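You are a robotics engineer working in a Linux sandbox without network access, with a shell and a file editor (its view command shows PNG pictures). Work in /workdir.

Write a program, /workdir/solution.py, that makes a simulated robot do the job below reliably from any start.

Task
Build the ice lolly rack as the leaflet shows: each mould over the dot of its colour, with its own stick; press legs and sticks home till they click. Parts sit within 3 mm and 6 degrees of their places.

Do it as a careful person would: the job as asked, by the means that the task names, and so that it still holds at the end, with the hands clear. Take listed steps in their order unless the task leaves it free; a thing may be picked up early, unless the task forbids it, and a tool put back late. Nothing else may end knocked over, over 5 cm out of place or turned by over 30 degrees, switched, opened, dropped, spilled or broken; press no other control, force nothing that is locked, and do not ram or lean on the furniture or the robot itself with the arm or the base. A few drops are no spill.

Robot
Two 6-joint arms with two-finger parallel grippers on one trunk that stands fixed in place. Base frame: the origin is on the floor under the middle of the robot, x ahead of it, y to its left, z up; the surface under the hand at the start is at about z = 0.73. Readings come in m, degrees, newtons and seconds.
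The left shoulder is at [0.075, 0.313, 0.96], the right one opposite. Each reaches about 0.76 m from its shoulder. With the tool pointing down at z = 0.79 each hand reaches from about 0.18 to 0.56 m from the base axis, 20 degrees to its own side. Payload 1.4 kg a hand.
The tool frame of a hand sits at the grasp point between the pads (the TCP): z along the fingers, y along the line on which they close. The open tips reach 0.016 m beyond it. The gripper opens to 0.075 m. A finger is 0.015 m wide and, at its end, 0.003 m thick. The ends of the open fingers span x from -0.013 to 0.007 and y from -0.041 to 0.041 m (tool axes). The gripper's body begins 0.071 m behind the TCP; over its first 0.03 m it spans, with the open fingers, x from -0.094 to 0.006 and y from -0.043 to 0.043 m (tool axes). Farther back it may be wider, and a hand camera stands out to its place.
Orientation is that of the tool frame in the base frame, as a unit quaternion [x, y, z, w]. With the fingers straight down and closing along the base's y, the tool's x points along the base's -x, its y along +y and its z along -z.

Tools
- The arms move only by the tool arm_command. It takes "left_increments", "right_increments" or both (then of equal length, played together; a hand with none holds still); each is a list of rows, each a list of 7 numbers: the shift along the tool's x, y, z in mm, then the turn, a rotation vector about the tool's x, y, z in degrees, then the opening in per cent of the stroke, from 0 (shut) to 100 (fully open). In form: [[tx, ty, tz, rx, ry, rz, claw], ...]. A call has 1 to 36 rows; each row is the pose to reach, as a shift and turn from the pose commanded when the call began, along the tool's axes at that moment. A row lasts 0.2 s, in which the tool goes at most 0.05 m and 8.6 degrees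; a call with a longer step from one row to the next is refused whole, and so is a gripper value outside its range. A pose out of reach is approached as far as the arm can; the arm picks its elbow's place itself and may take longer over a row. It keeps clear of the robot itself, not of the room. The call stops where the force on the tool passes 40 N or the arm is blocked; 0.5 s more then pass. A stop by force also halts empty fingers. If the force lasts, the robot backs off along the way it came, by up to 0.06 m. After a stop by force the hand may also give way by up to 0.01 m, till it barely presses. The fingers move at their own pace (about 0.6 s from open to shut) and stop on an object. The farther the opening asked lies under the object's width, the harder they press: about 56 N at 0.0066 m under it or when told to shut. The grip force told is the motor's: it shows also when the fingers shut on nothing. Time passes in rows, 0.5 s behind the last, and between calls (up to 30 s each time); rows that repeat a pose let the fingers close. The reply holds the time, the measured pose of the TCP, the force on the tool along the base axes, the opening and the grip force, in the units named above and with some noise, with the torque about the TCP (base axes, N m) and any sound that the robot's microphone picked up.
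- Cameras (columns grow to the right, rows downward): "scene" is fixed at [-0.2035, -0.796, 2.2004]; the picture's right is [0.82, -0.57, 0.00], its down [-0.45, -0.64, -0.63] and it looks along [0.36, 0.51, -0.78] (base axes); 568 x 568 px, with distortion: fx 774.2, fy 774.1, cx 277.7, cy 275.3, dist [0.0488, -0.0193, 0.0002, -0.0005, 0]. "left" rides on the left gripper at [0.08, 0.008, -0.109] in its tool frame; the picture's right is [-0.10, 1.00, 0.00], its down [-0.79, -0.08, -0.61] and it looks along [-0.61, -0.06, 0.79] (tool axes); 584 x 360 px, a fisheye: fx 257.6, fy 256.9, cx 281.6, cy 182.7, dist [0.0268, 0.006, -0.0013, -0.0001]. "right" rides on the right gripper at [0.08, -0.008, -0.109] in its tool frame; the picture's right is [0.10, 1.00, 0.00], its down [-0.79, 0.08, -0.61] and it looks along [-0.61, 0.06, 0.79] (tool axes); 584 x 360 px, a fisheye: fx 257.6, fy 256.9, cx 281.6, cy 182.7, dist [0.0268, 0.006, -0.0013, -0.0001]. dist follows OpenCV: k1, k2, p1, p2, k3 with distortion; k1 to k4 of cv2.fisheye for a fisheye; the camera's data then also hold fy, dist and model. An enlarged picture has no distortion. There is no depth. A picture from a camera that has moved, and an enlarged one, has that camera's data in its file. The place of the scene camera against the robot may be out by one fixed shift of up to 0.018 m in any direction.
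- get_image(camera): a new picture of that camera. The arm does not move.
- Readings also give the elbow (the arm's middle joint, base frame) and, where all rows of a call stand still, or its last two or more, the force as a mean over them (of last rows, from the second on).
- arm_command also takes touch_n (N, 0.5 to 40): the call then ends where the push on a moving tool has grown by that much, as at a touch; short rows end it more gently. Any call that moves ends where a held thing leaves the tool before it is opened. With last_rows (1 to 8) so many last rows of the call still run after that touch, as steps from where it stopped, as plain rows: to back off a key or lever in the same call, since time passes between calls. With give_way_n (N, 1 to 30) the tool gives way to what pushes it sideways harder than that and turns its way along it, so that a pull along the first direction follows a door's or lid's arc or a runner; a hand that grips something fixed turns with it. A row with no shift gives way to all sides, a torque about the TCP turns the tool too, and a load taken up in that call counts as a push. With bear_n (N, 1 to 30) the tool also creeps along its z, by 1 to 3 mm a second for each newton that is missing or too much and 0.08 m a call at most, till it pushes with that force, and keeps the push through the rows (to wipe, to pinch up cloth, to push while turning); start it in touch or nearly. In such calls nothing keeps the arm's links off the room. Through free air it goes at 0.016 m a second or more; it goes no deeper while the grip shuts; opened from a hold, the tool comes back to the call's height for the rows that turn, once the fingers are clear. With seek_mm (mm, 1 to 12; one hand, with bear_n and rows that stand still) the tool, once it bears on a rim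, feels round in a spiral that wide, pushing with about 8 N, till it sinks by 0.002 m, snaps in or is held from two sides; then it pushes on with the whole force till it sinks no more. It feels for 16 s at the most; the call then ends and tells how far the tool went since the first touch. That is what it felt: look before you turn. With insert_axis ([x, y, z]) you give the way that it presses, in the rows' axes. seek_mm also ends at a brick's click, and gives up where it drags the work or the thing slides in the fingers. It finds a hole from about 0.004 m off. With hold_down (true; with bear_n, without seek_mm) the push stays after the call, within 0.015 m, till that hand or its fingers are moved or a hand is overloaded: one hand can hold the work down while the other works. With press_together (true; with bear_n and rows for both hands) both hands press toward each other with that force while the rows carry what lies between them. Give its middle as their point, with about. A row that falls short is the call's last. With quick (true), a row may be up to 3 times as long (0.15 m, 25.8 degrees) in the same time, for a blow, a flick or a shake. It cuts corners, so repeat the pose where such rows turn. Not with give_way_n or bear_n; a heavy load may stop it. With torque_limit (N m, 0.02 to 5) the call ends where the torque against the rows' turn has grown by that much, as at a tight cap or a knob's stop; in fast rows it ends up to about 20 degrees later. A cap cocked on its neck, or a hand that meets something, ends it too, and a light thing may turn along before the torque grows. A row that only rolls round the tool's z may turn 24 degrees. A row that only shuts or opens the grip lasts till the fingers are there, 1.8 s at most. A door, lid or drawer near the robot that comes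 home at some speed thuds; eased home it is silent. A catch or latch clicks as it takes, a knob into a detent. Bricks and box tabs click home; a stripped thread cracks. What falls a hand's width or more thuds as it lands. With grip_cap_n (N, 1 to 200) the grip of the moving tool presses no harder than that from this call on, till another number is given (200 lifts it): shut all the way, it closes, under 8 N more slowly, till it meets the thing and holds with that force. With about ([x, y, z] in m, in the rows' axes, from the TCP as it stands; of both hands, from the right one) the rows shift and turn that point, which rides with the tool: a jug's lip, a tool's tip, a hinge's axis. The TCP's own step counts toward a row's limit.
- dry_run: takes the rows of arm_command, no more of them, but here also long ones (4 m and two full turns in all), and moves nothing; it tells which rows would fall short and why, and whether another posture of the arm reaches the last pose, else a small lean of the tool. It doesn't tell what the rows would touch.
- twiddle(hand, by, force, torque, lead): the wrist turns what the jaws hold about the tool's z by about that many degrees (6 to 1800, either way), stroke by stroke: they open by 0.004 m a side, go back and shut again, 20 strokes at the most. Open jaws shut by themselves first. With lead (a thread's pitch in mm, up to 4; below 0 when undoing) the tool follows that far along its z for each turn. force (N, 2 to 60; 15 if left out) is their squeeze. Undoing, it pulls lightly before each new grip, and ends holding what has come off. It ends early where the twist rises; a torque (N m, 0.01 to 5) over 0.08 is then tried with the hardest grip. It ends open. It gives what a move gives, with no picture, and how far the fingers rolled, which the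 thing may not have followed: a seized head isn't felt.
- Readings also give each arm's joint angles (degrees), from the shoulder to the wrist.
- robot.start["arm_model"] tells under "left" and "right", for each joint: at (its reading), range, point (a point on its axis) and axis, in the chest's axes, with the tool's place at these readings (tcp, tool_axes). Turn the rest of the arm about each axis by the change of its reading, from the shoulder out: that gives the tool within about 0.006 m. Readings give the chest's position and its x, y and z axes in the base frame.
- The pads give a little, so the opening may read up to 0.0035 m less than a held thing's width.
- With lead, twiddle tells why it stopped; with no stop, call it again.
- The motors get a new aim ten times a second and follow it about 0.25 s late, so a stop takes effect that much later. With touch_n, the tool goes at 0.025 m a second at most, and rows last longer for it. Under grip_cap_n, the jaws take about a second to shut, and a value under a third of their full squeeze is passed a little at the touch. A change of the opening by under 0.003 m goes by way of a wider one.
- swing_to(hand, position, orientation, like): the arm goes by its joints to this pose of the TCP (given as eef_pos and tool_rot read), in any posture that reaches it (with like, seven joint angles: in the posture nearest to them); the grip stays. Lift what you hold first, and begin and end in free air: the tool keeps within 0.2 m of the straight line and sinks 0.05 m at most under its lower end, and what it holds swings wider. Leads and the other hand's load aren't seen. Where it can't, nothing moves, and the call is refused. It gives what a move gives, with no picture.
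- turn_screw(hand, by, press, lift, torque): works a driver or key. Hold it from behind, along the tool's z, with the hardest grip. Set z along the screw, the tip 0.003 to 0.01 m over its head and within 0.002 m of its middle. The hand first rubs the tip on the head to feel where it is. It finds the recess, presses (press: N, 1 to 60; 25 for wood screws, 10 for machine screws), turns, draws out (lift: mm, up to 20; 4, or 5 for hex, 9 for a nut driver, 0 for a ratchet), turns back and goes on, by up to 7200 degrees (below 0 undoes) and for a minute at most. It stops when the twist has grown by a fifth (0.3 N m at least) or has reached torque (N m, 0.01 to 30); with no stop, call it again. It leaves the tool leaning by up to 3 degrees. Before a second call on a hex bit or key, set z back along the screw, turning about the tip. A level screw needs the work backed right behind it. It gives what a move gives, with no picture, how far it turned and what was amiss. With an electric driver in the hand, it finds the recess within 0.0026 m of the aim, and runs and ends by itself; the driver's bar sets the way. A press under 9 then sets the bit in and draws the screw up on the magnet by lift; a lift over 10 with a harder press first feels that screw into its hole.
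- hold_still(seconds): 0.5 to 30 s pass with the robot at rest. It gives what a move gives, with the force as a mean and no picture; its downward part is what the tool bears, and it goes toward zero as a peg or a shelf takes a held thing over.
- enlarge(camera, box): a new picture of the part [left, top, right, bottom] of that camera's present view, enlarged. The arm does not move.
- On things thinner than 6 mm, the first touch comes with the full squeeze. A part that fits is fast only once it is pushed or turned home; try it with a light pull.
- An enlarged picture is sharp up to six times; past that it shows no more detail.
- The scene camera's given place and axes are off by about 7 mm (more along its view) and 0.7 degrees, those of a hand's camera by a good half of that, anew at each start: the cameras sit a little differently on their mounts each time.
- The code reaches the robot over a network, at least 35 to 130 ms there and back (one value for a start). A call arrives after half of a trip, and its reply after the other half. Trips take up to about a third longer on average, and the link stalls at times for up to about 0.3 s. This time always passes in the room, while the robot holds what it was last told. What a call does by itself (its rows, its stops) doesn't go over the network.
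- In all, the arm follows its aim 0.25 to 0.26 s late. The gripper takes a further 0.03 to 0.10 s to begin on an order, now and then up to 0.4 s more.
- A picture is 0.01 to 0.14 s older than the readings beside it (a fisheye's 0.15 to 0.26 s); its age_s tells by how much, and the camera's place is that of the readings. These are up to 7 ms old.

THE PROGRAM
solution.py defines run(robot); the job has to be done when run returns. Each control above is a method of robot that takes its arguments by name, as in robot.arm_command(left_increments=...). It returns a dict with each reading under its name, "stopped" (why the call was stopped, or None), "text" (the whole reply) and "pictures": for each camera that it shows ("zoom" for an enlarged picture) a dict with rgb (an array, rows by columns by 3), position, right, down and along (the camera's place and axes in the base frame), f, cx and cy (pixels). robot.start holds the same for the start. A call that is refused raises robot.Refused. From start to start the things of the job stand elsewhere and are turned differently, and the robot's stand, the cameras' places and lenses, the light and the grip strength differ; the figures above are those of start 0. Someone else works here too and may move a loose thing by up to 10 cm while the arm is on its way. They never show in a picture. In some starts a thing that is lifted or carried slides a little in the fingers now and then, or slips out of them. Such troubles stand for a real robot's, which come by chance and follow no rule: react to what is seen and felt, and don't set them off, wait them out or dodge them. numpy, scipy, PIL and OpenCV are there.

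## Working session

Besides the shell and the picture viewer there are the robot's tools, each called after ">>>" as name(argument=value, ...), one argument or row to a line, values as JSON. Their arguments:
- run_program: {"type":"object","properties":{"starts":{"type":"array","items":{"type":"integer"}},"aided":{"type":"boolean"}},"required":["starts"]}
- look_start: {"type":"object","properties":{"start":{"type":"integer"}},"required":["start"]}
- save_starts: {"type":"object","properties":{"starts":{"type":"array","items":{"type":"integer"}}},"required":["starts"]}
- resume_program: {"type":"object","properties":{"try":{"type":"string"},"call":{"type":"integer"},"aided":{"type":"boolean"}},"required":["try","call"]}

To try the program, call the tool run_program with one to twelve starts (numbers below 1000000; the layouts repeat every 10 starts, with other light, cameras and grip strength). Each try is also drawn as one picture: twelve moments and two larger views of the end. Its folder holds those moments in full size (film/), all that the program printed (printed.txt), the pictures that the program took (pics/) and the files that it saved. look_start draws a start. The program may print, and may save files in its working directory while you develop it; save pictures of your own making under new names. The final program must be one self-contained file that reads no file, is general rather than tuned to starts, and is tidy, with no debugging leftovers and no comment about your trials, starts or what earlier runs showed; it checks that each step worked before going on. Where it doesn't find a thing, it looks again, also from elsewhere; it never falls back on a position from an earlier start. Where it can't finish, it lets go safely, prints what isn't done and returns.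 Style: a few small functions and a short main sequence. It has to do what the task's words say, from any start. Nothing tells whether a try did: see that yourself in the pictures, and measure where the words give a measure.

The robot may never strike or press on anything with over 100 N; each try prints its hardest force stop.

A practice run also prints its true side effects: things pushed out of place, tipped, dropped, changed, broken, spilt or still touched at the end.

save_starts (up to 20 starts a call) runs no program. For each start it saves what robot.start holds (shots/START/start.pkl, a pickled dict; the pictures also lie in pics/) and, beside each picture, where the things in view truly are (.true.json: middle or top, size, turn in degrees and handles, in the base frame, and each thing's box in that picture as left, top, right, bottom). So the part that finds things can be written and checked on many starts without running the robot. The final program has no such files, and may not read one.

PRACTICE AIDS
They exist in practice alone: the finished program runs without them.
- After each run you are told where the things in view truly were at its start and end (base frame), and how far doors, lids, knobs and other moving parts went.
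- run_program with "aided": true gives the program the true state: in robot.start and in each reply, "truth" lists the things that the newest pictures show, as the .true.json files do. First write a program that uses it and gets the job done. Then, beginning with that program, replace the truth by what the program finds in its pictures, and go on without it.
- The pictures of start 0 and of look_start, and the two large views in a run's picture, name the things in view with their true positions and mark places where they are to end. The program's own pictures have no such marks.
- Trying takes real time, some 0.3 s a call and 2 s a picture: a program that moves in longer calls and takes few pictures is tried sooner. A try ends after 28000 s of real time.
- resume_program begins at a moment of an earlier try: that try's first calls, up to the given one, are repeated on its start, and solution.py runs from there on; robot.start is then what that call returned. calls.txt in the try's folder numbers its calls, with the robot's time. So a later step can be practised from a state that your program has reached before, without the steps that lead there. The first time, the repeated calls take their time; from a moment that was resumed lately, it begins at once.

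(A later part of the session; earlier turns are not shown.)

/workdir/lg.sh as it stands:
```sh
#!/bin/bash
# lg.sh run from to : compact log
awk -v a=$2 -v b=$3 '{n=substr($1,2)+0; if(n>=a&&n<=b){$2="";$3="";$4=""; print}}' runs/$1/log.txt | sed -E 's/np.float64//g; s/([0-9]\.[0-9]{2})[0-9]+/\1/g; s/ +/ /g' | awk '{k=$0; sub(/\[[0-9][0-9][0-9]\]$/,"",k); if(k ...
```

>>> run_program(
  starts=[30,31,32,33,34,35,36,37,38,39],
  aided=true,
)

```text
start 30: the program ran to its end; ended at 2548 s after 1454 calls; force stops 0; side effects: lolly yellow stick is still touched; picture: runs/021_start30/film.png
truly, at the start (base frame, m): drip pan middle [0.37, -0.21, 0.752], turned -90.0 degrees; rack plate middle [0.33, 0.09, 0.756], turned -90.0 degrees; lolly mould middle [0.63, 0.425, 0.77], turned 13.0 degrees; lolly mould middle [0.45, 0.513, 0.781], turned 88.0 degrees; lolly mould middle [0.443, 0.341, 0.781], turned -97.0 degrees; lolly mould middle [0.49, 0.411, 0.781], turned -44.0 degrees; lolly mould middle [0.563, 0.191, 0.781], turned 98.0 degrees; lolly mould middle [0.502, 0.282, 0.781], turned 176.0 degrees; rack leg middle [0.375, 0.425, 0.791], turned -90.0 degrees; rack leg middle [0.375, 0.345, 0.791], turned -90.0 degrees; lolly stick middle [0.471, -0.215, 0.758], turned 31.0 degrees; lolly stick middle [0.652, -0.137, 0.745], turned 97.0 degrees; lolly stick middle [0.458, -0.323, 0.753], turned 142.0 degrees; lolly stick middle [0.441, -0.285, 0.754], turned 48.0 degrees; lolly stick middle [0.577, -0.026, 0.758], turned -159.0 degrees; lolly stick middle [0.284, -0.15, 0.76], turned 26.0 degrees
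truly, at the end (base frame, m): drip pan middle [0.454, 0.09, 0.758], turned -90.0 degrees; rack plate middle [0.455, 0.087, 0.833], turned -90.0 degrees; lolly mould middle [0.454, 0.186, 0.812], turned 90.0 degrees; lolly mould middle [0.455, 0.146, 0.812], turned -90.0 degrees; lolly mould middle [0.454, 0.106, 0.812], turned 90.0 degrees; lolly mould middle [0.454, 0.067, 0.812], turned -90.0 degrees; lolly mould middle [0.455, 0.027, 0.812], turned 91.0 degrees; lolly mould middle [0.454, -0.013, 0.812], turned -90.0 degrees; rack leg middle [0.455, 0.225, 0.796], turned 90.0 degrees; rack leg middle [0.455, -0.049, 0.796], turned -90.0 degrees; lolly stick middle [0.455, 0.186, 0.842], turned 90.0 degrees; lolly stick middle [0.652, -0.138, 0.745], turned 97.0 degrees; lolly stick middle [0.354, -0.231, 1.028], turned -164.0 degrees; lolly stick middle [0.445, -0.279, 0.758], turned -132.0 degrees; lolly stick middle [0.576, -0.025, 0.758], turned -159.0 degrees; lolly stick middle [0.284, -0.15, 0.76], turned 26.0 degrees
the plate is no longer where it was.
the plate is no longer where it was.
the plate is no longer where it was.
neither hand can get at the orange stick.
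the yellow stick has slid in the fingers.
CRASH

start 31: the program ran to its end; ended at 2289 s after 1275 calls; force stops 0; side effects: lolly green stick is still touched; picture: runs/021_start31/film.png
truly, at the start (base frame, m): drip pan middle [0.404, -0.433, 0.752], turned -110.0 degrees; rack plate middle [0.38, -0.06, 0.756], turned -90.0 degrees; lolly mould middle [0.337, 0.254, 0.781], turned -26.0 degrees; lolly mould middle [0.521, 0.132, 0.781], turned -67.0 degrees; lolly mould middle [0.701, 0.274, 0.77], turned -3.0 degrees; lolly mould middle [0.392, 0.361, 0.781], turned -41.0 degrees; lolly mould middle [0.714, 0.323, 0.743], turned -33.0 degrees; lolly mould middle [0.537, 0.35, 0.781], turned 156.0 degrees; rack leg middle [0.425, 0.275, 0.791], turned -90.0 degrees; rack leg middle [0.425, 0.195, 0.791], turned -90.0 degrees; lolly stick middle [0.615, -0.033, 0.758], turned 176.0 degrees; lolly stick middle [0.683, -0.466, 0.742], turned -172.0 degrees; lolly stick middle [0.603, -0.118, 0.758], turned -98.0 degrees; lolly stick middle [0.473, -0.253, 0.758], turned -164.0 degrees; lolly stick middle [0.678, -0.656, 0.747], turned 146.0 degrees; lolly stick middle [0.568, -0.255, 0.758], turned 158.0 degrees
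truly, at the end (base frame, m): drip pan middle [0.504, -0.058, 0.758], turned -90.0 degrees; rack plate middle [0.506, -0.059, 0.833], turned 90.0 degrees; lolly mould middle [0.506, 0.04, 0.812], turned -90.0 degrees; lolly mould middle [0.507, 0.0, 0.812], turned -90.0 degrees; lolly mould middle [0.611, -0.157, 0.762], turned 59.0 degrees; lolly mould middle [0.496, -0.077, 0.875], turned -94.0 degrees; lolly mould middle [0.507, -0.12, 0.812], turned -90.0 degrees; lolly mould middle [0.507, -0.16, 0.812], turned -90.0 degrees; rack leg middle [0.505, 0.077, 0.796], turned -90.0 degrees; rack leg middle [0.505, -0.197, 0.796], turned -90.0 degrees; lolly stick middle [0.614, -0.033, 0.758], turned 176.0 degrees; lolly stick middle [0.683, -0.466, 0.742], turned -172.0 degrees; lolly stick middle [0.339, -0.236, 0.758], turned 114.0 degrees; lolly stick middle [0.499, -0.078, 0.916], turned 90.0 degrees; lolly stick middle [0.678, -0.656, 0.747], turned 146.0 degrees; lolly stick middle [0.568, -0.255, 0.758], turned 158.0 degrees
the fingers have missed the green mould.
neither hand can get at the blue mould.
the fingers have missed the purple mould.
the fingers have missed the blue mould.
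the fingers have missed the blue mould.
the red stick is no longer where it was.
neither hand can get at the orange stick.
the yellow stick is not seen well in the hand.
the yellow stick is not seen well in the hand.
the yellow stick is not seen well in the hand.
something holds the left arm back.
the green stick is not seen well in the hand.
CRASH

start 32: the program ran to its end; ended at 1594 s after 848 calls; force stops 0; side effects: lolly yellow is still touched; picture: runs/021_start32/film.png
truly, at the start (base frame, m): drip pan middle [0.394, -0.444, 0.752], turned 100.0 degrees; rack plate middle [0.33, -0.06, 0.756], turned -90.0 degrees; lolly mould middle [0.482, 0.267, 0.781], turned 18.0 degrees; lolly mould middle [0.299, 0.149, 0.781], turned -180.0 degrees; lolly mould middle [0.633, 0.218, 0.77], turned 75.0 degrees; lolly mould middle [0.549, 0.04, 0.781], turned -29.0 degrees; lolly mould middle [0.473, 0.336, 0.781], turned 179.0 degrees; lolly mould middle [0.366, 0.351, 0.781], turned 161.0 degrees; rack leg middle [0.375, 0.275, 0.791], turned -90.0 degrees; rack leg middle [0.375, 0.195, 0.791], turned -90.0 degrees; lolly stick middle [0.482, -0.427, 0.758], turned -54.0 degrees; lolly stick middle [0.477, -0.259, 0.758], turned 18.0 degrees; lolly stick middle [0.606, -0.489, 0.747], turned 108.0 degrees; lolly stick middle [0.647, -0.316, 0.746], turned -85.0 degrees; lolly stick middle [0.369, -0.206, 0.758], turned 139.0 degrees; lolly stick middle [0.602, -0.411, 0.76], turned -175.0 degrees
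truly, at the end (base frame, m): drip pan middle [0.459, -0.058, 0.758], turned -90.0 degrees; rack plate middle [0.588, -0.066, 0.782], turned -85.0 degrees; lolly mould middle [0.455, 0.152, 0.781], turned -91.0 degrees; lolly mould middle [0.568, -0.007, 0.779], turned 95.0 degrees; lolly mould middle [0.462, -0.039, 0.899], turned 90.0 degrees; lolly mould middle [0.579, 0.04, 0.754], turned -34.0 degrees; lolly mould middle [0.592, -0.124, 0.772], turned 78.0 degrees; lolly mould middle [0.337, -0.377, 0.754], turned 104.0 degrees; rack leg middle [0.513, 0.063, 0.77], turned -113.0 degrees; rack leg middle [0.522, -0.196, 0.781], turned -87.0 degrees; lolly stick middle [0.482, -0.427, 0.758], turned -54.0 degrees; lolly stick middle [0.477, -0.259, 0.758], turned 18.0 degrees; lolly stick middle [0.606, -0.489, 0.747], turned 108.0 degrees; lolly stick middle [0.647, -0.316, 0.746], turned -85.0 degrees; lolly stick middle [0.384, -0.197, 0.758], turned 115.0 degrees; lolly stick middle [0.602, -0.411, 0.76], turned -175.0 degrees
the red mould is no longer where it was.
the fingers have missed the yellow mould.
the fingers have missed the green mould.
the right arm was stopped: stopped in row 5 (right hand): the arm was blocked; the commanded pose is now the measured one.
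something holds the right arm back.
the right arm was stopped: stopped in row 5 (right hand): the arm was blocked; the commanded pose is now the measured one.
the plate is no longer where it was.
the plate is no longer where it was.
CRASH

start 33: the program ran to its end; ended at 2229 s after 1263 calls; force stops 1, the hardest at 44 N; side effects: lolly purple is still touched; picture: runs/021_start33/film.png
truly, at the start (base frame, m): drip pan middle [0.305, -0.334, 0.752], turned 85.0 degrees; rack plate middle [0.33, 0.04, 0.756], turned -90.0 degrees; lolly mould middle [0.614, 0.493, 0.775], turned -7.0 degrees; lolly mould middle [0.503, 0.413, 0.754], turned -96.0 degrees; lolly mould middle [0.599, 0.299, 0.782], turned 13.0 degrees; lolly mould middle [0.393, 0.435, 0.781], turned -53.0 degrees; lolly mould middle [0.55, 0.019, 0.781], turned -70.0 degrees; lolly mould middle [0.46, 0.329, 0.781], turned 137.0 degrees; rack leg middle [0.375, 0.375, 0.791], turned -90.0 degrees; rack leg middle [0.375, 0.295, 0.791], turned -90.0 degrees; lolly stick middle [0.483, -0.285, 0.758], turned -167.0 degrees; lolly stick middle [0.398, -0.144, 0.758], turned -156.0 degrees; lolly stick middle [0.471, -0.437, 0.756], turned -172.0 degrees; lolly stick middle [0.536, -0.089, 0.758], turned 50.0 degrees; lolly stick middle [0.468, -0.169, 0.758], turned -161.0 degrees; lolly stick middle [0.477, -0.358, 0.758], turned 35.0 degrees
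truly, at the end (base frame, m): drip pan middle [0.368, -0.061, 0.758], turned 102.0 degrees; rack plate middle [0.372, -0.061, 0.834], turned -78.0 degrees; lolly mould middle [0.349, 0.036, 0.813], turned -78.0 degrees; lolly mould middle [0.376, 0.176, 0.762], turned 114.0 degrees; lolly mould middle [0.366, -0.042, 0.813], turned -78.0 degrees; lolly mould middle [0.375, -0.081, 0.813], turned -78.0 degrees; lolly mould middle [0.383, -0.12, 0.813], turned -78.0 degrees; lolly mould middle [0.453, -0.058, 0.902], turned 90.0 degrees; rack leg middle [0.34, 0.072, 0.797], turned 102.0 degrees; rack leg middle [0.399, -0.196, 0.797], turned 102.0 degrees; lolly stick middle [0.458, -0.417, 0.758], turned -156.0 degrees; lolly stick middle [0.36, -0.295, 0.758], turned -131.0 degrees; lolly stick middle [0.479, -0.567, 0.756], turned -160.0 degrees; lolly stick middle [0.482, -0.216, 0.758], turned 56.0 degrees; lolly stick middle [0.421, -0.306, 0.758], turned -154.0 degrees; lolly stick middle [0.463, -0.487, 0.758], turned 47.0 degrees
the plate is no longer where it was.
the plate is no longer where it was.
neither hand can get at the orange mould.
the right arm finds no free way.
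the fingers have missed the purple mould.
something holds the left arm back.
the left arm was stopped: stopped in row 10 (left hand): the force on the tool passed its limit at 44 N (the readings are from after the stop); the commanded pose is now the measured one.
the purple mould is no longer where it was.
something holds the left arm back.
the plate is no longer where it was.
the right arm was stopped: stopped in row 13 (right hand): the held thing left the tool; the commanded pose is now the measured one.
the fingers have missed the purple mould.
something holds the left arm back.
something holds the left arm back.
something holds the left arm back.
the fingers have missed the purple mould.
something holds the left arm back.
CRASH

start 34: the program ran to its end; ended at 121 s after 81 calls; force stops 0; side effects: none; picture: runs/021_start34/film.png
truly, at the start (base frame, m): drip pan middle [0.42, -0.31, 0.752], turned -90.0 degrees; rack plate middle [0.38, -0.01, 0.756], turned -90.0 degrees; lolly mould middle [0.7, 0.415, 0.77], turned 130.0 degrees; lolly mould middle [0.5, 0.441, 0.776], turned 4.0 degrees; lolly mould middle [0.692, 0.266, 0.77], turned 143.0 degrees; lolly mould middle [0.411, 0.413, 0.781], turned 69.0 degrees; lolly mould middle [0.558, 0.4, 0.782], turned 22.0 degrees; lolly mould middle [0.597, 0.006, 0.781], turned -141.0 degrees; rack leg middle [0.425, 0.325, 0.791], turned -90.0 degrees; rack leg middle [0.425, 0.245, 0.791], turned -90.0 degrees; lolly stick middle [0.499, -0.332, 0.758], turned 146.0 degrees; lolly stick middle [0.601, -0.063, 0.758], turned -154.0 degrees; lolly stick middle [0.516, -0.233, 0.758], turned -18.0 degrees; lolly stick middle [0.684, -0.417, 0.747], turned 94.0 degrees; lolly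 stick middle [0.594, -0.124, 0.758], turned -151.0 degrees; lolly stick middle [0.521, -0.405, 0.758], turned -150.0 degrees
truly, at the end (base frame, m): drip pan middle [0.42, -0.31, 0.752], turned -90.0 degrees; rack plate middle [0.38, -0.01, 0.756], turned -90.0 degrees; lolly mould middle [0.7, 0.415, 0.77], turned 130.0 degrees; lolly mould middle [0.5, 0.441, 0.776], turned 4.0 degrees; lolly mould middle [0.692, 0.266, 0.77], turned 143.0 degrees; lolly mould middle [0.411, 0.413, 0.781], turned 69.0 degrees; lolly mould middle [0.558, 0.4, 0.782], turned 22.0 degrees; lolly mould middle [0.597, 0.006, 0.781], turned -141.0 degrees; rack leg middle [0.425, 0.325, 0.791], turned -90.0 degrees; rack leg middle [0.425, 0.245, 0.791], turned -90.0 degrees; lolly stick middle [0.499, -0.332, 0.758], turned 146.0 degrees; lolly stick middle [0.601, -0.063, 0.758], turned -154.0 degrees; lolly stick middle [0.516, -0.233, 0.758], turned -18.0 degrees; lolly stick middle [0.684, -0.417, 0.747], turned 94.0 degrees; lolly stick middle [0.594, -0.124, 0.758], turned -151.0 degrees; lolly stick middle [0.521, -0.405, 0.758], turned -150.0 degrees
something holds the right arm back.
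Not in place: all parts.

start 35: the program ran to its end; ended at 2451 s after 1421 calls; force stops 0; side effects: lolly orange stick is still touched; picture: runs/021_start35/film.png
truly, at the start (base frame, m): drip pan middle [0.461, -0.433, 0.752], turned -85.0 degrees; rack plate middle [0.33, -0.01, 0.756], turned -90.0 degrees; lolly mould middle [0.46, 0.188, 0.781], turned -69.0 degrees; lolly mould middle [0.358, 0.29, 0.781], turned -91.0 degrees; lolly mould middle [0.449, 0.315, 0.781], turned -54.0 degrees; lolly mould middle [0.425, 0.438, 0.777], turned -152.0 degrees; lolly mould middle [0.645, 0.298, 0.77], turned 58.0 degrees; lolly mould middle [0.495, 0.384, 0.781], turned 16.0 degrees; rack leg middle [0.375, 0.325, 0.791], turned -90.0 degrees; rack leg middle [0.375, 0.245, 0.791], turned -90.0 degrees; lolly stick middle [0.294, -0.236, 0.758], turned -90.0 degrees; lolly stick middle [0.401, -0.188, 0.758], turned -78.0 degrees; lolly stick middle [0.634, -0.294, 0.742], turned -178.0 degrees; lolly stick middle [0.594, -0.36, 0.758], turned 5.0 degrees; lolly stick middle [0.379, -0.254, 0.758], turned 158.0 degrees; lolly stick middle [0.542, -0.013, 0.753], turned 180.0 degrees
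truly, at the end (base frame, m): drip pan middle [0.454, -0.011, 0.758], turned -90.0 degrees; rack plate middle [0.455, -0.01, 0.833], turned -90.0 degrees; lolly mould middle [0.325, -0.023, 0.754], turned 68.0 degrees; lolly mould middle [0.452, 0.051, 0.886], turned -90.0 degrees; lolly mould middle [0.454, 0.008, 0.812], turned -90.0 degrees; lolly mould middle [0.455, -0.032, 0.812], turned -90.0 degrees; lolly mould middle [0.455, -0.072, 0.812], turned 90.0 degrees; lolly mould middle [0.455, -0.112, 0.812], turned 90.0 degrees; rack leg middle [0.456, -0.147, 0.796], turned 90.0 degrees; rack leg middle [0.455, 0.127, 0.796], turned -90.0 degrees; lolly stick middle [0.337, 0.015, 0.757], turned 72.0 degrees; lolly stick middle [0.453, 0.051, 0.921], turned 90.0 degrees; lolly stick middle [0.634, -0.294, 0.742], turned -178.0 degrees; lolly stick middle [0.594, -0.36, 0.758], turned 5.0 degrees; lolly stick middle [0.379, -0.254, 0.758], turned 158.0 degrees; lolly stick middle [0.545, -0.013, 0.753], turned 179.0 degrees
the pan is no longer where it was.
the pan has slid in the fingers.
the pan is no longer where it was.
the orange mould is no longer where it was.
the fingers have missed the blue mould.
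the fingers have missed the purple mould.
the fingers have missed the blue mould.
the fingers have missed the blue mould.
the fingers have missed the blue mould.
the fingers have missed the blue mould.
the fingers have missed the blue mould.
the fingers have missed the blue mould.
the plate is no longer where it was.
the red stick is not seen well in the hand.
the red mould is no longer where it was.
the red mould is no longer where it was.
the orange stick is not seen well in the hand.
CRASH

start 36: the program ran to its end; ended at 2422 s after 1355 calls; force stops 0; side effects: lolly yellow stick is still touched; picture: runs/021_start36/film.png
truly, at the start (base frame, m): drip pan middle [0.32, -0.31, 0.752], turned -90.0 degrees; rack plate middle [0.28, -0.01, 0.756], turned -90.0 degrees; lolly mould middle [0.475, 0.437, 0.77], turned -88.0 degrees; lolly mould middle [0.285, 0.406, 0.781], turned 61.0 degrees; lolly mould middle [0.41, 0.242, 0.781], turned -37.0 degrees; lolly mould middle [0.589, 0.425, 0.77], turned 67.0 degrees; lolly mould middle [0.609, 0.239, 0.743], turned 174.0 degrees; lolly mould middle [0.513, -0.031, 0.781], turned -105.0 degrees; rack leg middle [0.325, 0.325, 0.791], turned -90.0 degrees; rack leg middle [0.325, 0.245, 0.791], turned -90.0 degrees; lolly stick middle [0.481, -0.507, 0.747], turned -124.0 degrees; lolly stick middle [0.441, -0.287, 0.758], turned 99.0 degrees; lolly stick middle [0.252, -0.359, 0.758], turned 96.0 degrees; lolly stick middle [0.545, -0.374, 0.758], turned -28.0 degrees; lolly stick middle [0.417, -0.206, 0.757], turned -129.0 degrees; lolly stick middle [0.433, -0.368, 0.758], turned 29.0 degrees
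truly, at the end (base frame, m): drip pan middle [0.404, -0.011, 0.758], turned -90.0 degrees; rack plate middle [0.404, -0.01, 0.833], turned -91.0 degrees; lolly mould middle [0.221, 0.422, 0.751], turned -43.0 degrees; lolly mould middle [0.417, 0.072, 0.849], turned 84.0 degrees; lolly mould middle [0.402, 0.01, 0.887], turned -91.0 degrees; lolly mould middle [0.404, -0.029, 0.812], turned 90.0 degrees; lolly mould middle [0.404, -0.07, 0.812], turned 89.0 degrees; lolly mould middle [0.403, -0.11, 0.812], turned -90.0 degrees; rack leg middle [0.406, 0.128, 0.796], turned 89.0 degrees; rack leg middle [0.404, -0.146, 0.796], turned -91.0 degrees; lolly stick middle [0.247, 0.395, 0.759], turned 78.0 degrees; lolly stick middle [0.411, 0.346, 0.758], turned 43.0 degrees; lolly stick middle [0.404, 0.01, 0.922], turned -91.0 degrees; lolly stick middle [0.545, -0.374, 0.758], turned -28.0 degrees; lolly stick middle [0.418, -0.205, 0.758], turned -130.0 degrees; lolly stick middle [0.433, -0.368, 0.758], turned 29.0 degrees
the fingers have missed the green mould.
the fingers have missed the blue mould.
the fingers have missed the green mould.
the plate is no longer where it was.
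the plate is no longer where it was.
the red stick is not seen well in the hand.
the red stick is not seen well in the hand.
the red stick is not seen well in the hand.
the orange mould is no longer where it was.
the orange mould is no longer where it was.
the orange mould is no longer where it was.
the yellow stick is not seen well in the hand.
the yellow stick is not seen well in the hand.
CRASH

start 37: the program ran to its end; ended at 2607 s after 1494 calls; force stops 0; side effects: lolly orange stick is still touched; picture: runs/021_start37/film.png
truly, at the start (base frame, m): drip pan middle [0.376, -0.415, 0.752], turned 85.0 degrees; rack plate middle [0.28, -0.01, 0.756], turned -90.0 degrees; lolly mould middle [0.299, 0.206, 0.781], turned 94.0 degrees; lolly mould middle [0.584, 0.318, 0.77], turned 89.0 degrees; lolly mould middle [0.525, -0.129, 0.781], turned 139.0 degrees; lolly mould middle [0.25, 0.317, 0.781], turned 132.0 degrees; lolly mould middle [0.392, 0.39, 0.781], turned 38.0 degrees; lolly mould middle [0.511, 0.014, 0.781], turned 26.0 degrees; rack leg middle [0.325, 0.325, 0.791], turned -90.0 degrees; rack leg middle [0.325, 0.245, 0.791], turned -90.0 degrees; lolly stick middle [0.556, -0.507, 0.747], turned 50.0 degrees; lolly stick middle [0.297, -0.284, 0.758], turned 174.0 degrees; lolly stick middle [0.25, -0.364, 0.758], turned 92.0 degrees; lolly stick middle [0.399, -0.247, 0.758], turned -141.0 degrees; lolly stick middle [0.459, -0.265, 0.758], turned 59.0 degrees; lolly stick middle [0.569, -0.394, 0.752], turned 179.0 degrees
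truly, at the end (base frame, m): drip pan middle [0.405, -0.009, 0.758], turned -90.0 degrees; rack plate middle [0.404, -0.011, 0.833], turned -90.0 degrees; lolly mould middle [0.404, 0.088, 0.812], turned 90.0 degrees; lolly mould middle [0.403, 0.049, 0.886], turned -90.0 degrees; lolly mould middle [0.403, 0.01, 0.812], turned 90.0 degrees; lolly mould middle [0.403, -0.03, 0.812], turned -89.0 degrees; lolly mould middle [0.403, -0.07, 0.812], turned -91.0 degrees; lolly mould middle [0.403, -0.111, 0.812], turned 90.0 degrees; rack leg middle [0.405, 0.127, 0.796], turned -90.0 degrees; rack leg middle [0.404, -0.147, 0.796], turned -90.0 degrees; lolly stick middle [0.404, 0.088, 0.842], turned -90.0 degrees; lolly stick middle [0.405, 0.048, 0.921], turned -89.0 degrees; lolly stick middle [0.25, -0.364, 0.758], turned 92.0 degrees; lolly stick middle [0.399, -0.248, 0.758], turned -141.0 degrees; lolly stick middle [0.459, -0.265, 0.758], turned 59.0 degrees; lolly stick middle [0.573, -0.396, 0.747], turned -135.0 degrees
the pan has slid in the fingers.
the pan is no longer where it was.
the pan is no longer where it was.
the right arm finds no free way.
the plate is no longer where it was.
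the plate is no longer where it was.
the red stick does not sit in its place.
the orange stick is not seen well in the hand.
the orange stick is not seen well in the hand.
CRASH

start 38: the program ran to its end; ended at 2537 s after 1359 calls; force stops 0; side effects: lolly green stick is still touched; picture: runs/021_start38/film.png
truly, at the start (base frame, m): drip pan middle [0.423, -0.466, 0.752], turned -70.0 degrees; rack plate middle [0.38, -0.06, 0.756], turned -90.0 degrees; lolly mould middle [0.68, 0.236, 0.77], turned -38.0 degrees; lolly mould middle [0.74, 0.398, 0.743], turned 14.0 degrees; lolly mould middle [0.38, 0.139, 0.781], turned -120.0 degrees; lolly mould middle [0.466, 0.336, 0.781], turned -112.0 degrees; lolly mould middle [0.532, 0.256, 0.781], turned 1.0 degrees; lolly mould middle [0.605, 0.326, 0.784], turned -146.0 degrees; rack leg middle [0.425, 0.275, 0.791], turned -90.0 degrees; rack leg middle [0.425, 0.195, 0.791], turned -90.0 degrees; lolly stick middle [0.591, -0.016, 0.758], turned 45.0 degrees; lolly stick middle [0.546, -0.539, 0.747], turned -66.0 degrees; lolly stick middle [0.348, -0.221, 0.759], turned 28.0 degrees; lolly stick middle [0.535, -0.389, 0.758], turned 168.0 degrees; lolly stick middle [0.624, -0.059, 0.758], turned -85.0 degrees; lolly stick middle [0.548, -0.473, 0.75], turned 90.0 degrees
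truly, at the end (base frame, m): drip pan middle [0.503, -0.062, 0.758], turned 90.0 degrees; rack plate middle [0.504, -0.061, 0.833], turned -90.0 degrees; lolly mould middle [0.505, 0.038, 0.812], turned -90.0 degrees; lolly mould middle [0.79, 0.358, 0.743], turned 137.0 degrees; lolly mould middle [0.43, -0.29, 0.754], turned -35.0 degrees; lolly mould middle [0.147, 0.439, 1.009], turned 55.0 degrees; lolly mould middle [0.503, -0.122, 0.812], turned -90.0 degrees; lolly mould middle [0.503, -0.161, 0.812], turned 90.0 degrees; rack leg middle [0.505, 0.075, 0.796], turned -90.0 degrees; rack leg middle [0.504, -0.199, 0.796], turned -90.0 degrees; lolly stick middle [0.591, -0.016, 0.758], turned 45.0 degrees; lolly stick middle [0.546, -0.539, 0.747], turned -66.0 degrees; lolly stick middle [0.401, -0.267, 0.757], turned 148.0 degrees; lolly stick middle [0.157, 0.454, 1.036], turned -124.0 degrees; lolly stick middle [0.624, -0.059, 0.758], turned -85.0 degrees; lolly stick middle [0.548, -0.473, 0.75], turned 90.0 degrees
the fingers have missed the red mould.
neither hand can get at the orange mould.
the fingers have missed the blue mould.
the right arm was stopped: stopped in row 5 (right hand): the arm was blocked; the commanded pose is now the measured one.
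the right arm finds no free way.
the left arm was stopped: stopped in row 5 (left hand): the arm was blocked (hand on something outside); the commanded pose is now the measured one.
the fingers have missed the red mould.
the fingers have missed the orange mould.
the fingers have missed the red mould.
neither hand can get at the orange mould.
neither hand can get at the orange mould.
neither hand can get at the orange mould.
neither hand can get at the orange mould.
neither hand can get at the orange mould.
the fingers have missed the orange mould.
neither hand can get at the orange mould.
the fingers have missed the red stick.
the yellow stick is not seen well in the hand.
the yellow stick is not seen well in the hand.
the yellow stick is not seen well in the hand.
the green stick is not seen well in the hand.
CRASH

start 39: the program ran to its end; ended at 136 s after 95 calls; force stops 0; side effects: none; picture: runs/021_start39/film.png
truly, at the start (base frame, m): drip pan middle [0.237, -0.392, 0.752], turned -90.0 degrees; rack plate middle [0.23, -0.06, 0.756], turned -90.0 degrees; lolly mould middle [0.401, 0.353, 0.781], turned 35.0 degrees; lolly mould middle [0.389, 0.191, 0.781], turned 46.0 degrees; lolly mould middle [0.502, 0.365, 0.782], turned 48.0 degrees; lolly mould middle [0.311, 0.131, 0.781], turned 169.0 degrees; lolly mould middle [0.526, 0.199, 0.77], turned -159.0 degrees; lolly mould middle [0.326, 0.354, 0.781], turned 147.0 degrees; rack leg middle [0.275, 0.275, 0.791], turned -90.0 degrees; rack leg middle [0.275, 0.195, 0.791], turned -90.0 degrees; lolly stick middle [0.445, 0.0, 0.758], turned 49.0 degrees; lolly stick middle [0.54, -0.41, 0.743], turned 150.0 degrees; lolly stick middle [0.451, -0.175, 0.758], turned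 147.0 degrees; lolly stick middle [0.446, -0.383, 0.758], turned -9.0 degrees; lolly stick middle [0.302, -0.276, 0.758], turned -63.0 degrees; lolly stick middle [0.363, -0.449, 0.758], turned -33.0 degrees
truly, at the end (base frame, m): drip pan middle [0.237, -0.392, 0.752], turned -90.0 degrees; rack plate middle [0.23, -0.06, 0.756], turned -90.0 degrees; lolly mould middle [0.401, 0.353, 0.781], turned 35.0 degrees; lolly mould middle [0.389, 0.191, 0.781], turned 46.0 degrees; lolly mould middle [0.502, 0.365, 0.782], turned 48.0 degrees; lolly mould middle [0.311, 0.131, 0.781], turned 169.0 degrees; lolly mould middle [0.526, 0.199, 0.77], turned -159.0 degrees; lolly mould middle [0.326, 0.354, 0.781], turned 147.0 degrees; rack leg middle [0.275, 0.275, 0.791], turned -90.0 degrees; rack leg middle [0.275, 0.195, 0.791], turned -90.0 degrees; lolly stick middle [0.445, 0.0, 0.758], turned 49.0 degrees; lolly stick middle [0.54, -0.41, 0.743], turned 150.0 degrees; lolly stick middle [0.451, -0.175, 0.758], turned 147.0 degrees; lolly stick middle [0.302, -0.276, 0.758], turned -63.0 degrees; lolly stick middle [0.363, -0.449, 0.758], turned -33.0 degrees; lolly rack foot middle [0.355, -0.06, 0.749], turned -90.0 degrees
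CRASH
```

```bash
cd /workdir; tail -12 runs/021_start39/log.txt | cut -c1-170; echo; cut -c1-140 runs/021_start34/log.txt | tail -14; grep -n "=====" runs/021_start37/log.txt | cut -c1-60 | tail -8
```

```text
    calibrate_arm(arm)
    ~~~~~~~~~~~~~^^^^^
  File "solution.py", line 1015, in calibrate_arm
    arm.travel(tried[-1], 0.06)
    ~~~~~~~~~~^^^^^^^^^^^^^^^^^
  File "solution.py", line 877, in travel
    corners = [self.q] + self.route(goal, margin)
                         ~~~~~~~~~~^^^^^^^^^^^^^^
  File "solution.py", line 869, in route
    firsts, lasts = firsts + [point] * first, lasts + [point] * last
                                                      ~~~~~~~~^~~~~~
TypeError: can't multiply sequence by non-int of type 'numpy.bool'

#5 t10 r14 c1 find base 0.9694 
#8 t14 r22 c1 sight left 0.9984 [ 3.73 -3.77  4.21 -0.24  0.88  0.1 ] 
#11 t17 r27 c1 sight left 0.9983 [1.93 1.1  0.26 0.12 0.13 0.11] 
#14 t20 r33 c1 sight left 1 [ 0.98  2.23 -0.55  0.12 -0.07  0.14] 
#18 t30 r46 c1 sight left 1 [ 4.02  3.75  0.53 -0.05 -0.3  -0.1 ] 
#21 t35 r55 c2 sight left 0.9655 [-0.47 -0.39  0.25  0.28  0.13  0.03] 
#24 t39 r61 c2 sight left 0.9417 [ 0.59  0.17  0.53  0.02 -0.03  0.03] 
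#28 t45 r71 c2 sight left 1 [-0.01  1.12 -0.94 -0.08  0.13 -0.  ] 
#31 t50 r80 c3 sight left 1 [ 0.82  0.29  0.16 -0.05 -0.03  0.05] 
#34 t55 r88 c3 sight left 0.9913 [-0.11 -0.47  0.21  0.07 -0.1  -0.01] 
#38 t61 r98 c3 sight left 1 [-0.26 -0.57  0.07 -0.02  0.05 -0.1 ] 
#41 t65 r104 c3 sight left 0.9621 [-0.07 -0.99  0.34  0.03 -0.07 -0.1 ] 
#75 t108 r178 c5 sight right 1 [37.63  5.63 14.88  0.45 -6.7  -0.23] 
#78 t112 r184 c5 sight right 1 [-4.65 -2.69 -1.29 -0.19  0.18  0.12] 
342:#927 t1617 r2524 c192 ===== purple mould 0 
379:#1032 t1806 r2794 c207 ===== green mould 1 
391:#1084 t1909 r2941 c219 ===== green mould 2 
397:#1103 t1945 r3005 c223 ===== green mould 3 
438:#1208 t2118 r3267 c233 ===== red stick 0 
518:#1369 t2386 r3673 c252 ===== orange stick 0 
560:#1470 t2554 r4084 c282 ===== orange stick 1 
568:#1487 t2591 r4174 c296 ===== orange stick 2 
```

```bash
cd /workdir && n=$(grep "===== red stick" runs/021_start37/log.txt | head -1 | cut -d' ' -f1 | tr -d '#'); ./lg.sh 021_start37 $((n+50)) 2000 120 | grep -v "onto\|try\|own\|pre-g\|inspect" | head -150
```

```text
#1258 HEARD ['heard: pop, pop']
#1258 lowered [-0.4 -0.3 25.6] h25.6 [-0.4 -0.4 0.2] [0.9, -0.6, 6.7] c0
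#1259 over [-0.3 -0.2 22.7] h22.7 [-0.4 -0.5 0.1] [1.1, -1.4, 4.0] c0
#1260 low [ 0.1 -0.5 18.2] h18.2 [-0.6 -0.7 -0. ] [-0.8, 0.5, 5.2] c0
#1261 upright [-0.6 -0.9 18.4] h18.4 [-0.2 -0.2 -0.1] [-1.6, 2.1, 0.4] c0
#1262 HEARD ['heard: snap']
#1262 over [-0.2 -1.4 18.6] h18.6 [-0.3 -0.2 -0.1] [2.2, -1.9, 3.2] c1
#1263 HEARD ['heard: pop']
#1263 low [ 0.2 -1.2 15.3] h15.3 [-0.4 -0.6 -0.1] [1.1, -0.9, 5.1] c0
#1264 upright [ 0.5 -1.2 15.1] h15.1 [-0. -0.1 -0.1] [0.1, -0.2, 2.0] c0
#1265 HEARD ['heard: snap']
#1267 HEARD ['heard: pop']
#1269 HEARD ['heard: snap']
#1269 over [ 0.8 -1.8 12.5] h12.5 [-0.2 -0.2 0.1] [-2.9, 1.8, 4.6] c1
#1270 HEARD ['heard: pop']
#1270 low [ 1.3 -2.1 7.3] h7.3 [-0.3 -0.4 0.2] [-0.6, 0.0, 5.8] c0
#1271 upright [ 2.1 -2.1 4.5] h4.5 [0.2 0.1 0.2] [-1.1, 1.2, 5.2] c0
#1272 HEARD ['heard: snap']
#1272 over [ 1.7 -1.8 4.9] h4.9 [0.4 0.3 0.2] [-1.2, 0.1, 1.7] c1
#1273 HEARD ['heard: pop']
#1273 low [ 2. -2.1 4.5] h4.5 [0.3 0.2 0.2] [1.6, -2.5, 6.6] c0
#1274 upright [ 1.8 -2.3 3.9] h3.9 [ 0. -0.1 0. ] [-0.9, 0.5, 7.0] c0
#1275 HEARD ['heard: snap']
#1275 over [ 1.9 -1.9 4.6] h4.6 [ 0. -0.2 0.1] [1.4, -0.3, 1.7] c1
#1276 HEARD ['heard: pop']
#1276 low [ 1.8 -1.8 4.2] h4.2 [-0.1 -0.6 0.1] [1.7, -0.6, 3.6] c0
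#1277 upright [ 1.3 -2.3 2. ] h2.0 [0.1 0.1 0. ] [-1.8, 0.4, 5.9] c0
#1278 HEARD ['heard: snap']
#1278 press 3 [ 1.1 -1.9 -0.4] h-0.4 [-0. -0.1 0.1] [-0.1, -0.2, 6.9] c1
#1279 press 5 [ 1.3 -2.1 -0.6] h-0.6 [-0.1 -0.3 0.1] [0.5, -0.6, 9.3] c1
#1280 HEARD ['heard: snap']
#1280 press 8 [ 0.8 -3. -0.7] h-0.7 [-0.4 -0.2 -0.1] [-1.4, 1.7, 13.4] c2
#1281 HEARD ['heard: pop']
#1281 relaxed [ 0.9 -3. -0.3] h-0.3 [-0.4 -0.1 -0.1] [-1.5, 2.0, 5.4] c1
#1282 HEARD ['heard: snap']
#1301 press on red stick 0 4 [ 1.86 -2.05 0.98] 1
#1302 HEARD ['heard: pop']
#1302 press on red stick 0 8 [ 1.74 -1.94 0.88] 2
#1303 HEARD ['heard: snap']
#1303 press on red stick 0 12 [ 1.42 -2.03 0.48] 1
#1304 HEARD ['heard: pop']
#1304 press on red stick 1.5 6 [0.72 2.54 0.89] 2
#1305 press on red stick -1.5 6 [ 1.29 -3.77 1.17] 2
#1306 press on red stick 0 17 [ 0.06 -2.23 -0.12] 2
#1307 HEARD ['heard: snap']
#1321 HEARD ['heard: pop']
#1322 HEARD ['heard: snap']
#1322 press on leg 0 4 [ 1.55 -0.24 0.32] 1
#1323 press on leg 0 8 [ 1.58 0.16 -0.05] 1
#1324 press on leg 0 12 [ 1.65 -0.22 -0.32] 1
#1325 press on leg 1.5 6 [2.32 0.95 0.44] 1
#1326 press on leg -1.5 6 [ 1.52 -0.46 0.52] 1
#1327 press on leg 0 17 [ 1.44 -0.37 -0.81] 1
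#1346 HEARD ['heard: snap']
#1346 press on leg 0 4 [0.87 1.29 0.9 ] 0
#1360 find rack 0.58 [192]
#1369 sits red stick 0.68 [-0.37 -3.4 -0.12 0.52 0.09 -0.01] [196]
#1369 TROUBLE the red stick does not sit in its place
#1369 ===== orange stick 0
#1386 gripped [-0.72 -0.19 -0.77 0.02 -0.04 0.08] 0.04 0.04
#1392 watch 1 1.65 [ 0.42 0.36 0.29 -0.03 -0.11 3.75] 0.04 [201]
#1395 watch 0.98 0.81 [ 0.61 -0.19 0.5 -1.18 0.04 3.88] 0.04 [202]
#1402 gripped [ 0.41 -0.2 -0.58 0.05 0.31 -0.08] 0.00 0.00
#1408 watch 0.77 2.67 [-0.5 -0.02 0.66 0.72 -1.93 -0.16] 0.00 [204]
#1411 watch 0.88 0.87 [-0.66 0.24 -0.83 0.35 -0.11 0.1 ] 0.00 [205]
#1411 in hand [-0.67 0.33 -0.77 0.36 -0.09 0.07]
#1417 entered [ 0. 0.5 49.5] h49.5 [ 0. -0.2 -0.1] [0.3, 0.9, 0.2] c3
#1418 lowered [ 1.3 -0.2 16.6] h16.6 [-0.3 -0.8 -0.1] [-2.5, 1.7, -0.5] c3
#1423 over [ 1.1 -0.6 11.9] h11.9 [-0.2 -0.3 0.2] [2.1, -1.5, 3.8] c3
#1424 HEARD ['heard: pop, pop']
#1424 low [ 1.2 -0.6 6.6] h6.6 [-0.3 -0.5 0.3] [-0.1, 0.6, 1.9] c1
#1425 upright [ 0.8 -1.2 6. ] h6.0 [-0.3 -0.2 -0. ] [-0.5, 0.4, 4.2] c1
#1430 over [-0.3 1.7 10.8] h10.8 [ 0.1 0. -0.3] [2.6, -2.5, 0.3] c1
#1431 low [0.1 1.5 7.8] h7.8 [-0.1 -0.3 -0.3] [1.5, -0.5, -0.5] c1
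#1432 upright [-0. 1.6 7. ] h7.0 [-0.1 -0.3 -0.3] [0.9, 0.6, -0.5] c1
#1436 over [-0.3 -1.1 10.7] h10.7 [0.2 0.2 0.1] [0.2, 0.3, 0.6] c1
#1437 low [ 0.3 -1.7 6.3] h6.3 [-0.2 -0.2 0.2] [-0.3, 0.7, 1.8] c1
#1438 upright [ 0. -2.3 6.3] h6.3 [-0.3 -0.2 0. ] [-1.5, 0.8, 2.2] c1
#1443 over [2.5 0. 8.7] h8.7 [0. 0. 0.] [0.9, -1.3, -0.5] c1
#1444 low [ 2.6 -0.1 6.6] h6.6 [-0.1 -0.1 0. ] [1.1, -1.3, 1.5] c1
#1445 HEARD ['heard: snap']
#1445 upright [ 3.1 -0.4 6.2] h6.2 [-0.3 -0.3 0. ] [-0.5, 0.0, 2.7] c2
#1450 over [-0.4 -0.3 11.7] h11.7 [-0.1 -0.5 0.2] [0.0, 1.0, 0.6] c2
#1451 low [-0.4 -0. 6.5] h6.5 [-0.2 -0.7 0.2] [0.8, -0.4, -0.1] c2
#1452 upright [-0.5 -0.4 5.7] h5.7 [-0.1 -0.4 0.2] [0.4, 0.5, 3.5] c2
#1453 relaxed [-0.4 -0.2 6.1] h6.1 [-0.1 -0.5 0.3] [-1.1, 1.3, -0.4] c2
#1457 watch 0.42 3.25 [ 0.33 -0.01 0.59 0.66 0.06 0.06] 0.00 [208]
#1460 watch 0.40 1.55 [-0.08 0.37 0.31 0.88 0.6 -0.18] 0.00 [209]
#1463 watch 0.41 1.05 [ 0.22 0. 0.7 -0.14 -0.13 -0.24] 0.00 [210]
#1467 watch 0.42 0.88 [ 0.29 0.4 0.56 -0.25 0.04 -0.75] 0.00 [211]
#1470 watch 0.41 0.75 [ 0.28 0.43 0.61 -0.22 -0. -0.67] 0.00 [212]
#1470 TROUBLE the orange stick is not seen well in the hand
#1470 ===== orange stick 1
#1473 watch 0.47 7.26 [ 12.85 0.01 1.3 0.75 -22.06 1.78] 0.00 [213]
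#1476 watch 0.43 1.53 [-0.15 0.41 0.16 0.63 0.05 -0.57] 0.00 [214]
#1479 watch 0.41 1.08 [ 0.27 0.32 0.22 0.06 0.07 -0.46] 0.00 [215]
#1483 watch 0.40 0.82 [ 0.66 0.16 0.32 -0.14 -0.25 -0.27] 0.00 [216]
#1487 watch 0.40 0.78 [ 0.27 0.49 0.34 -0.37 -0.23 -0.29] 0.00 [217]
#1487 TROUBLE the orange stick is not seen well in the hand
#1487 ===== orange stick 2
#1490 watch 0.42 3.79 [ 0.18 -0.06 0.35 0.59 1.51 0.21] 0.00 [218]
#1493 watch 0.40 1.71 [-0.66 0.02 0.51 0.4 0.49 -0.22] 0.00 [219]
```

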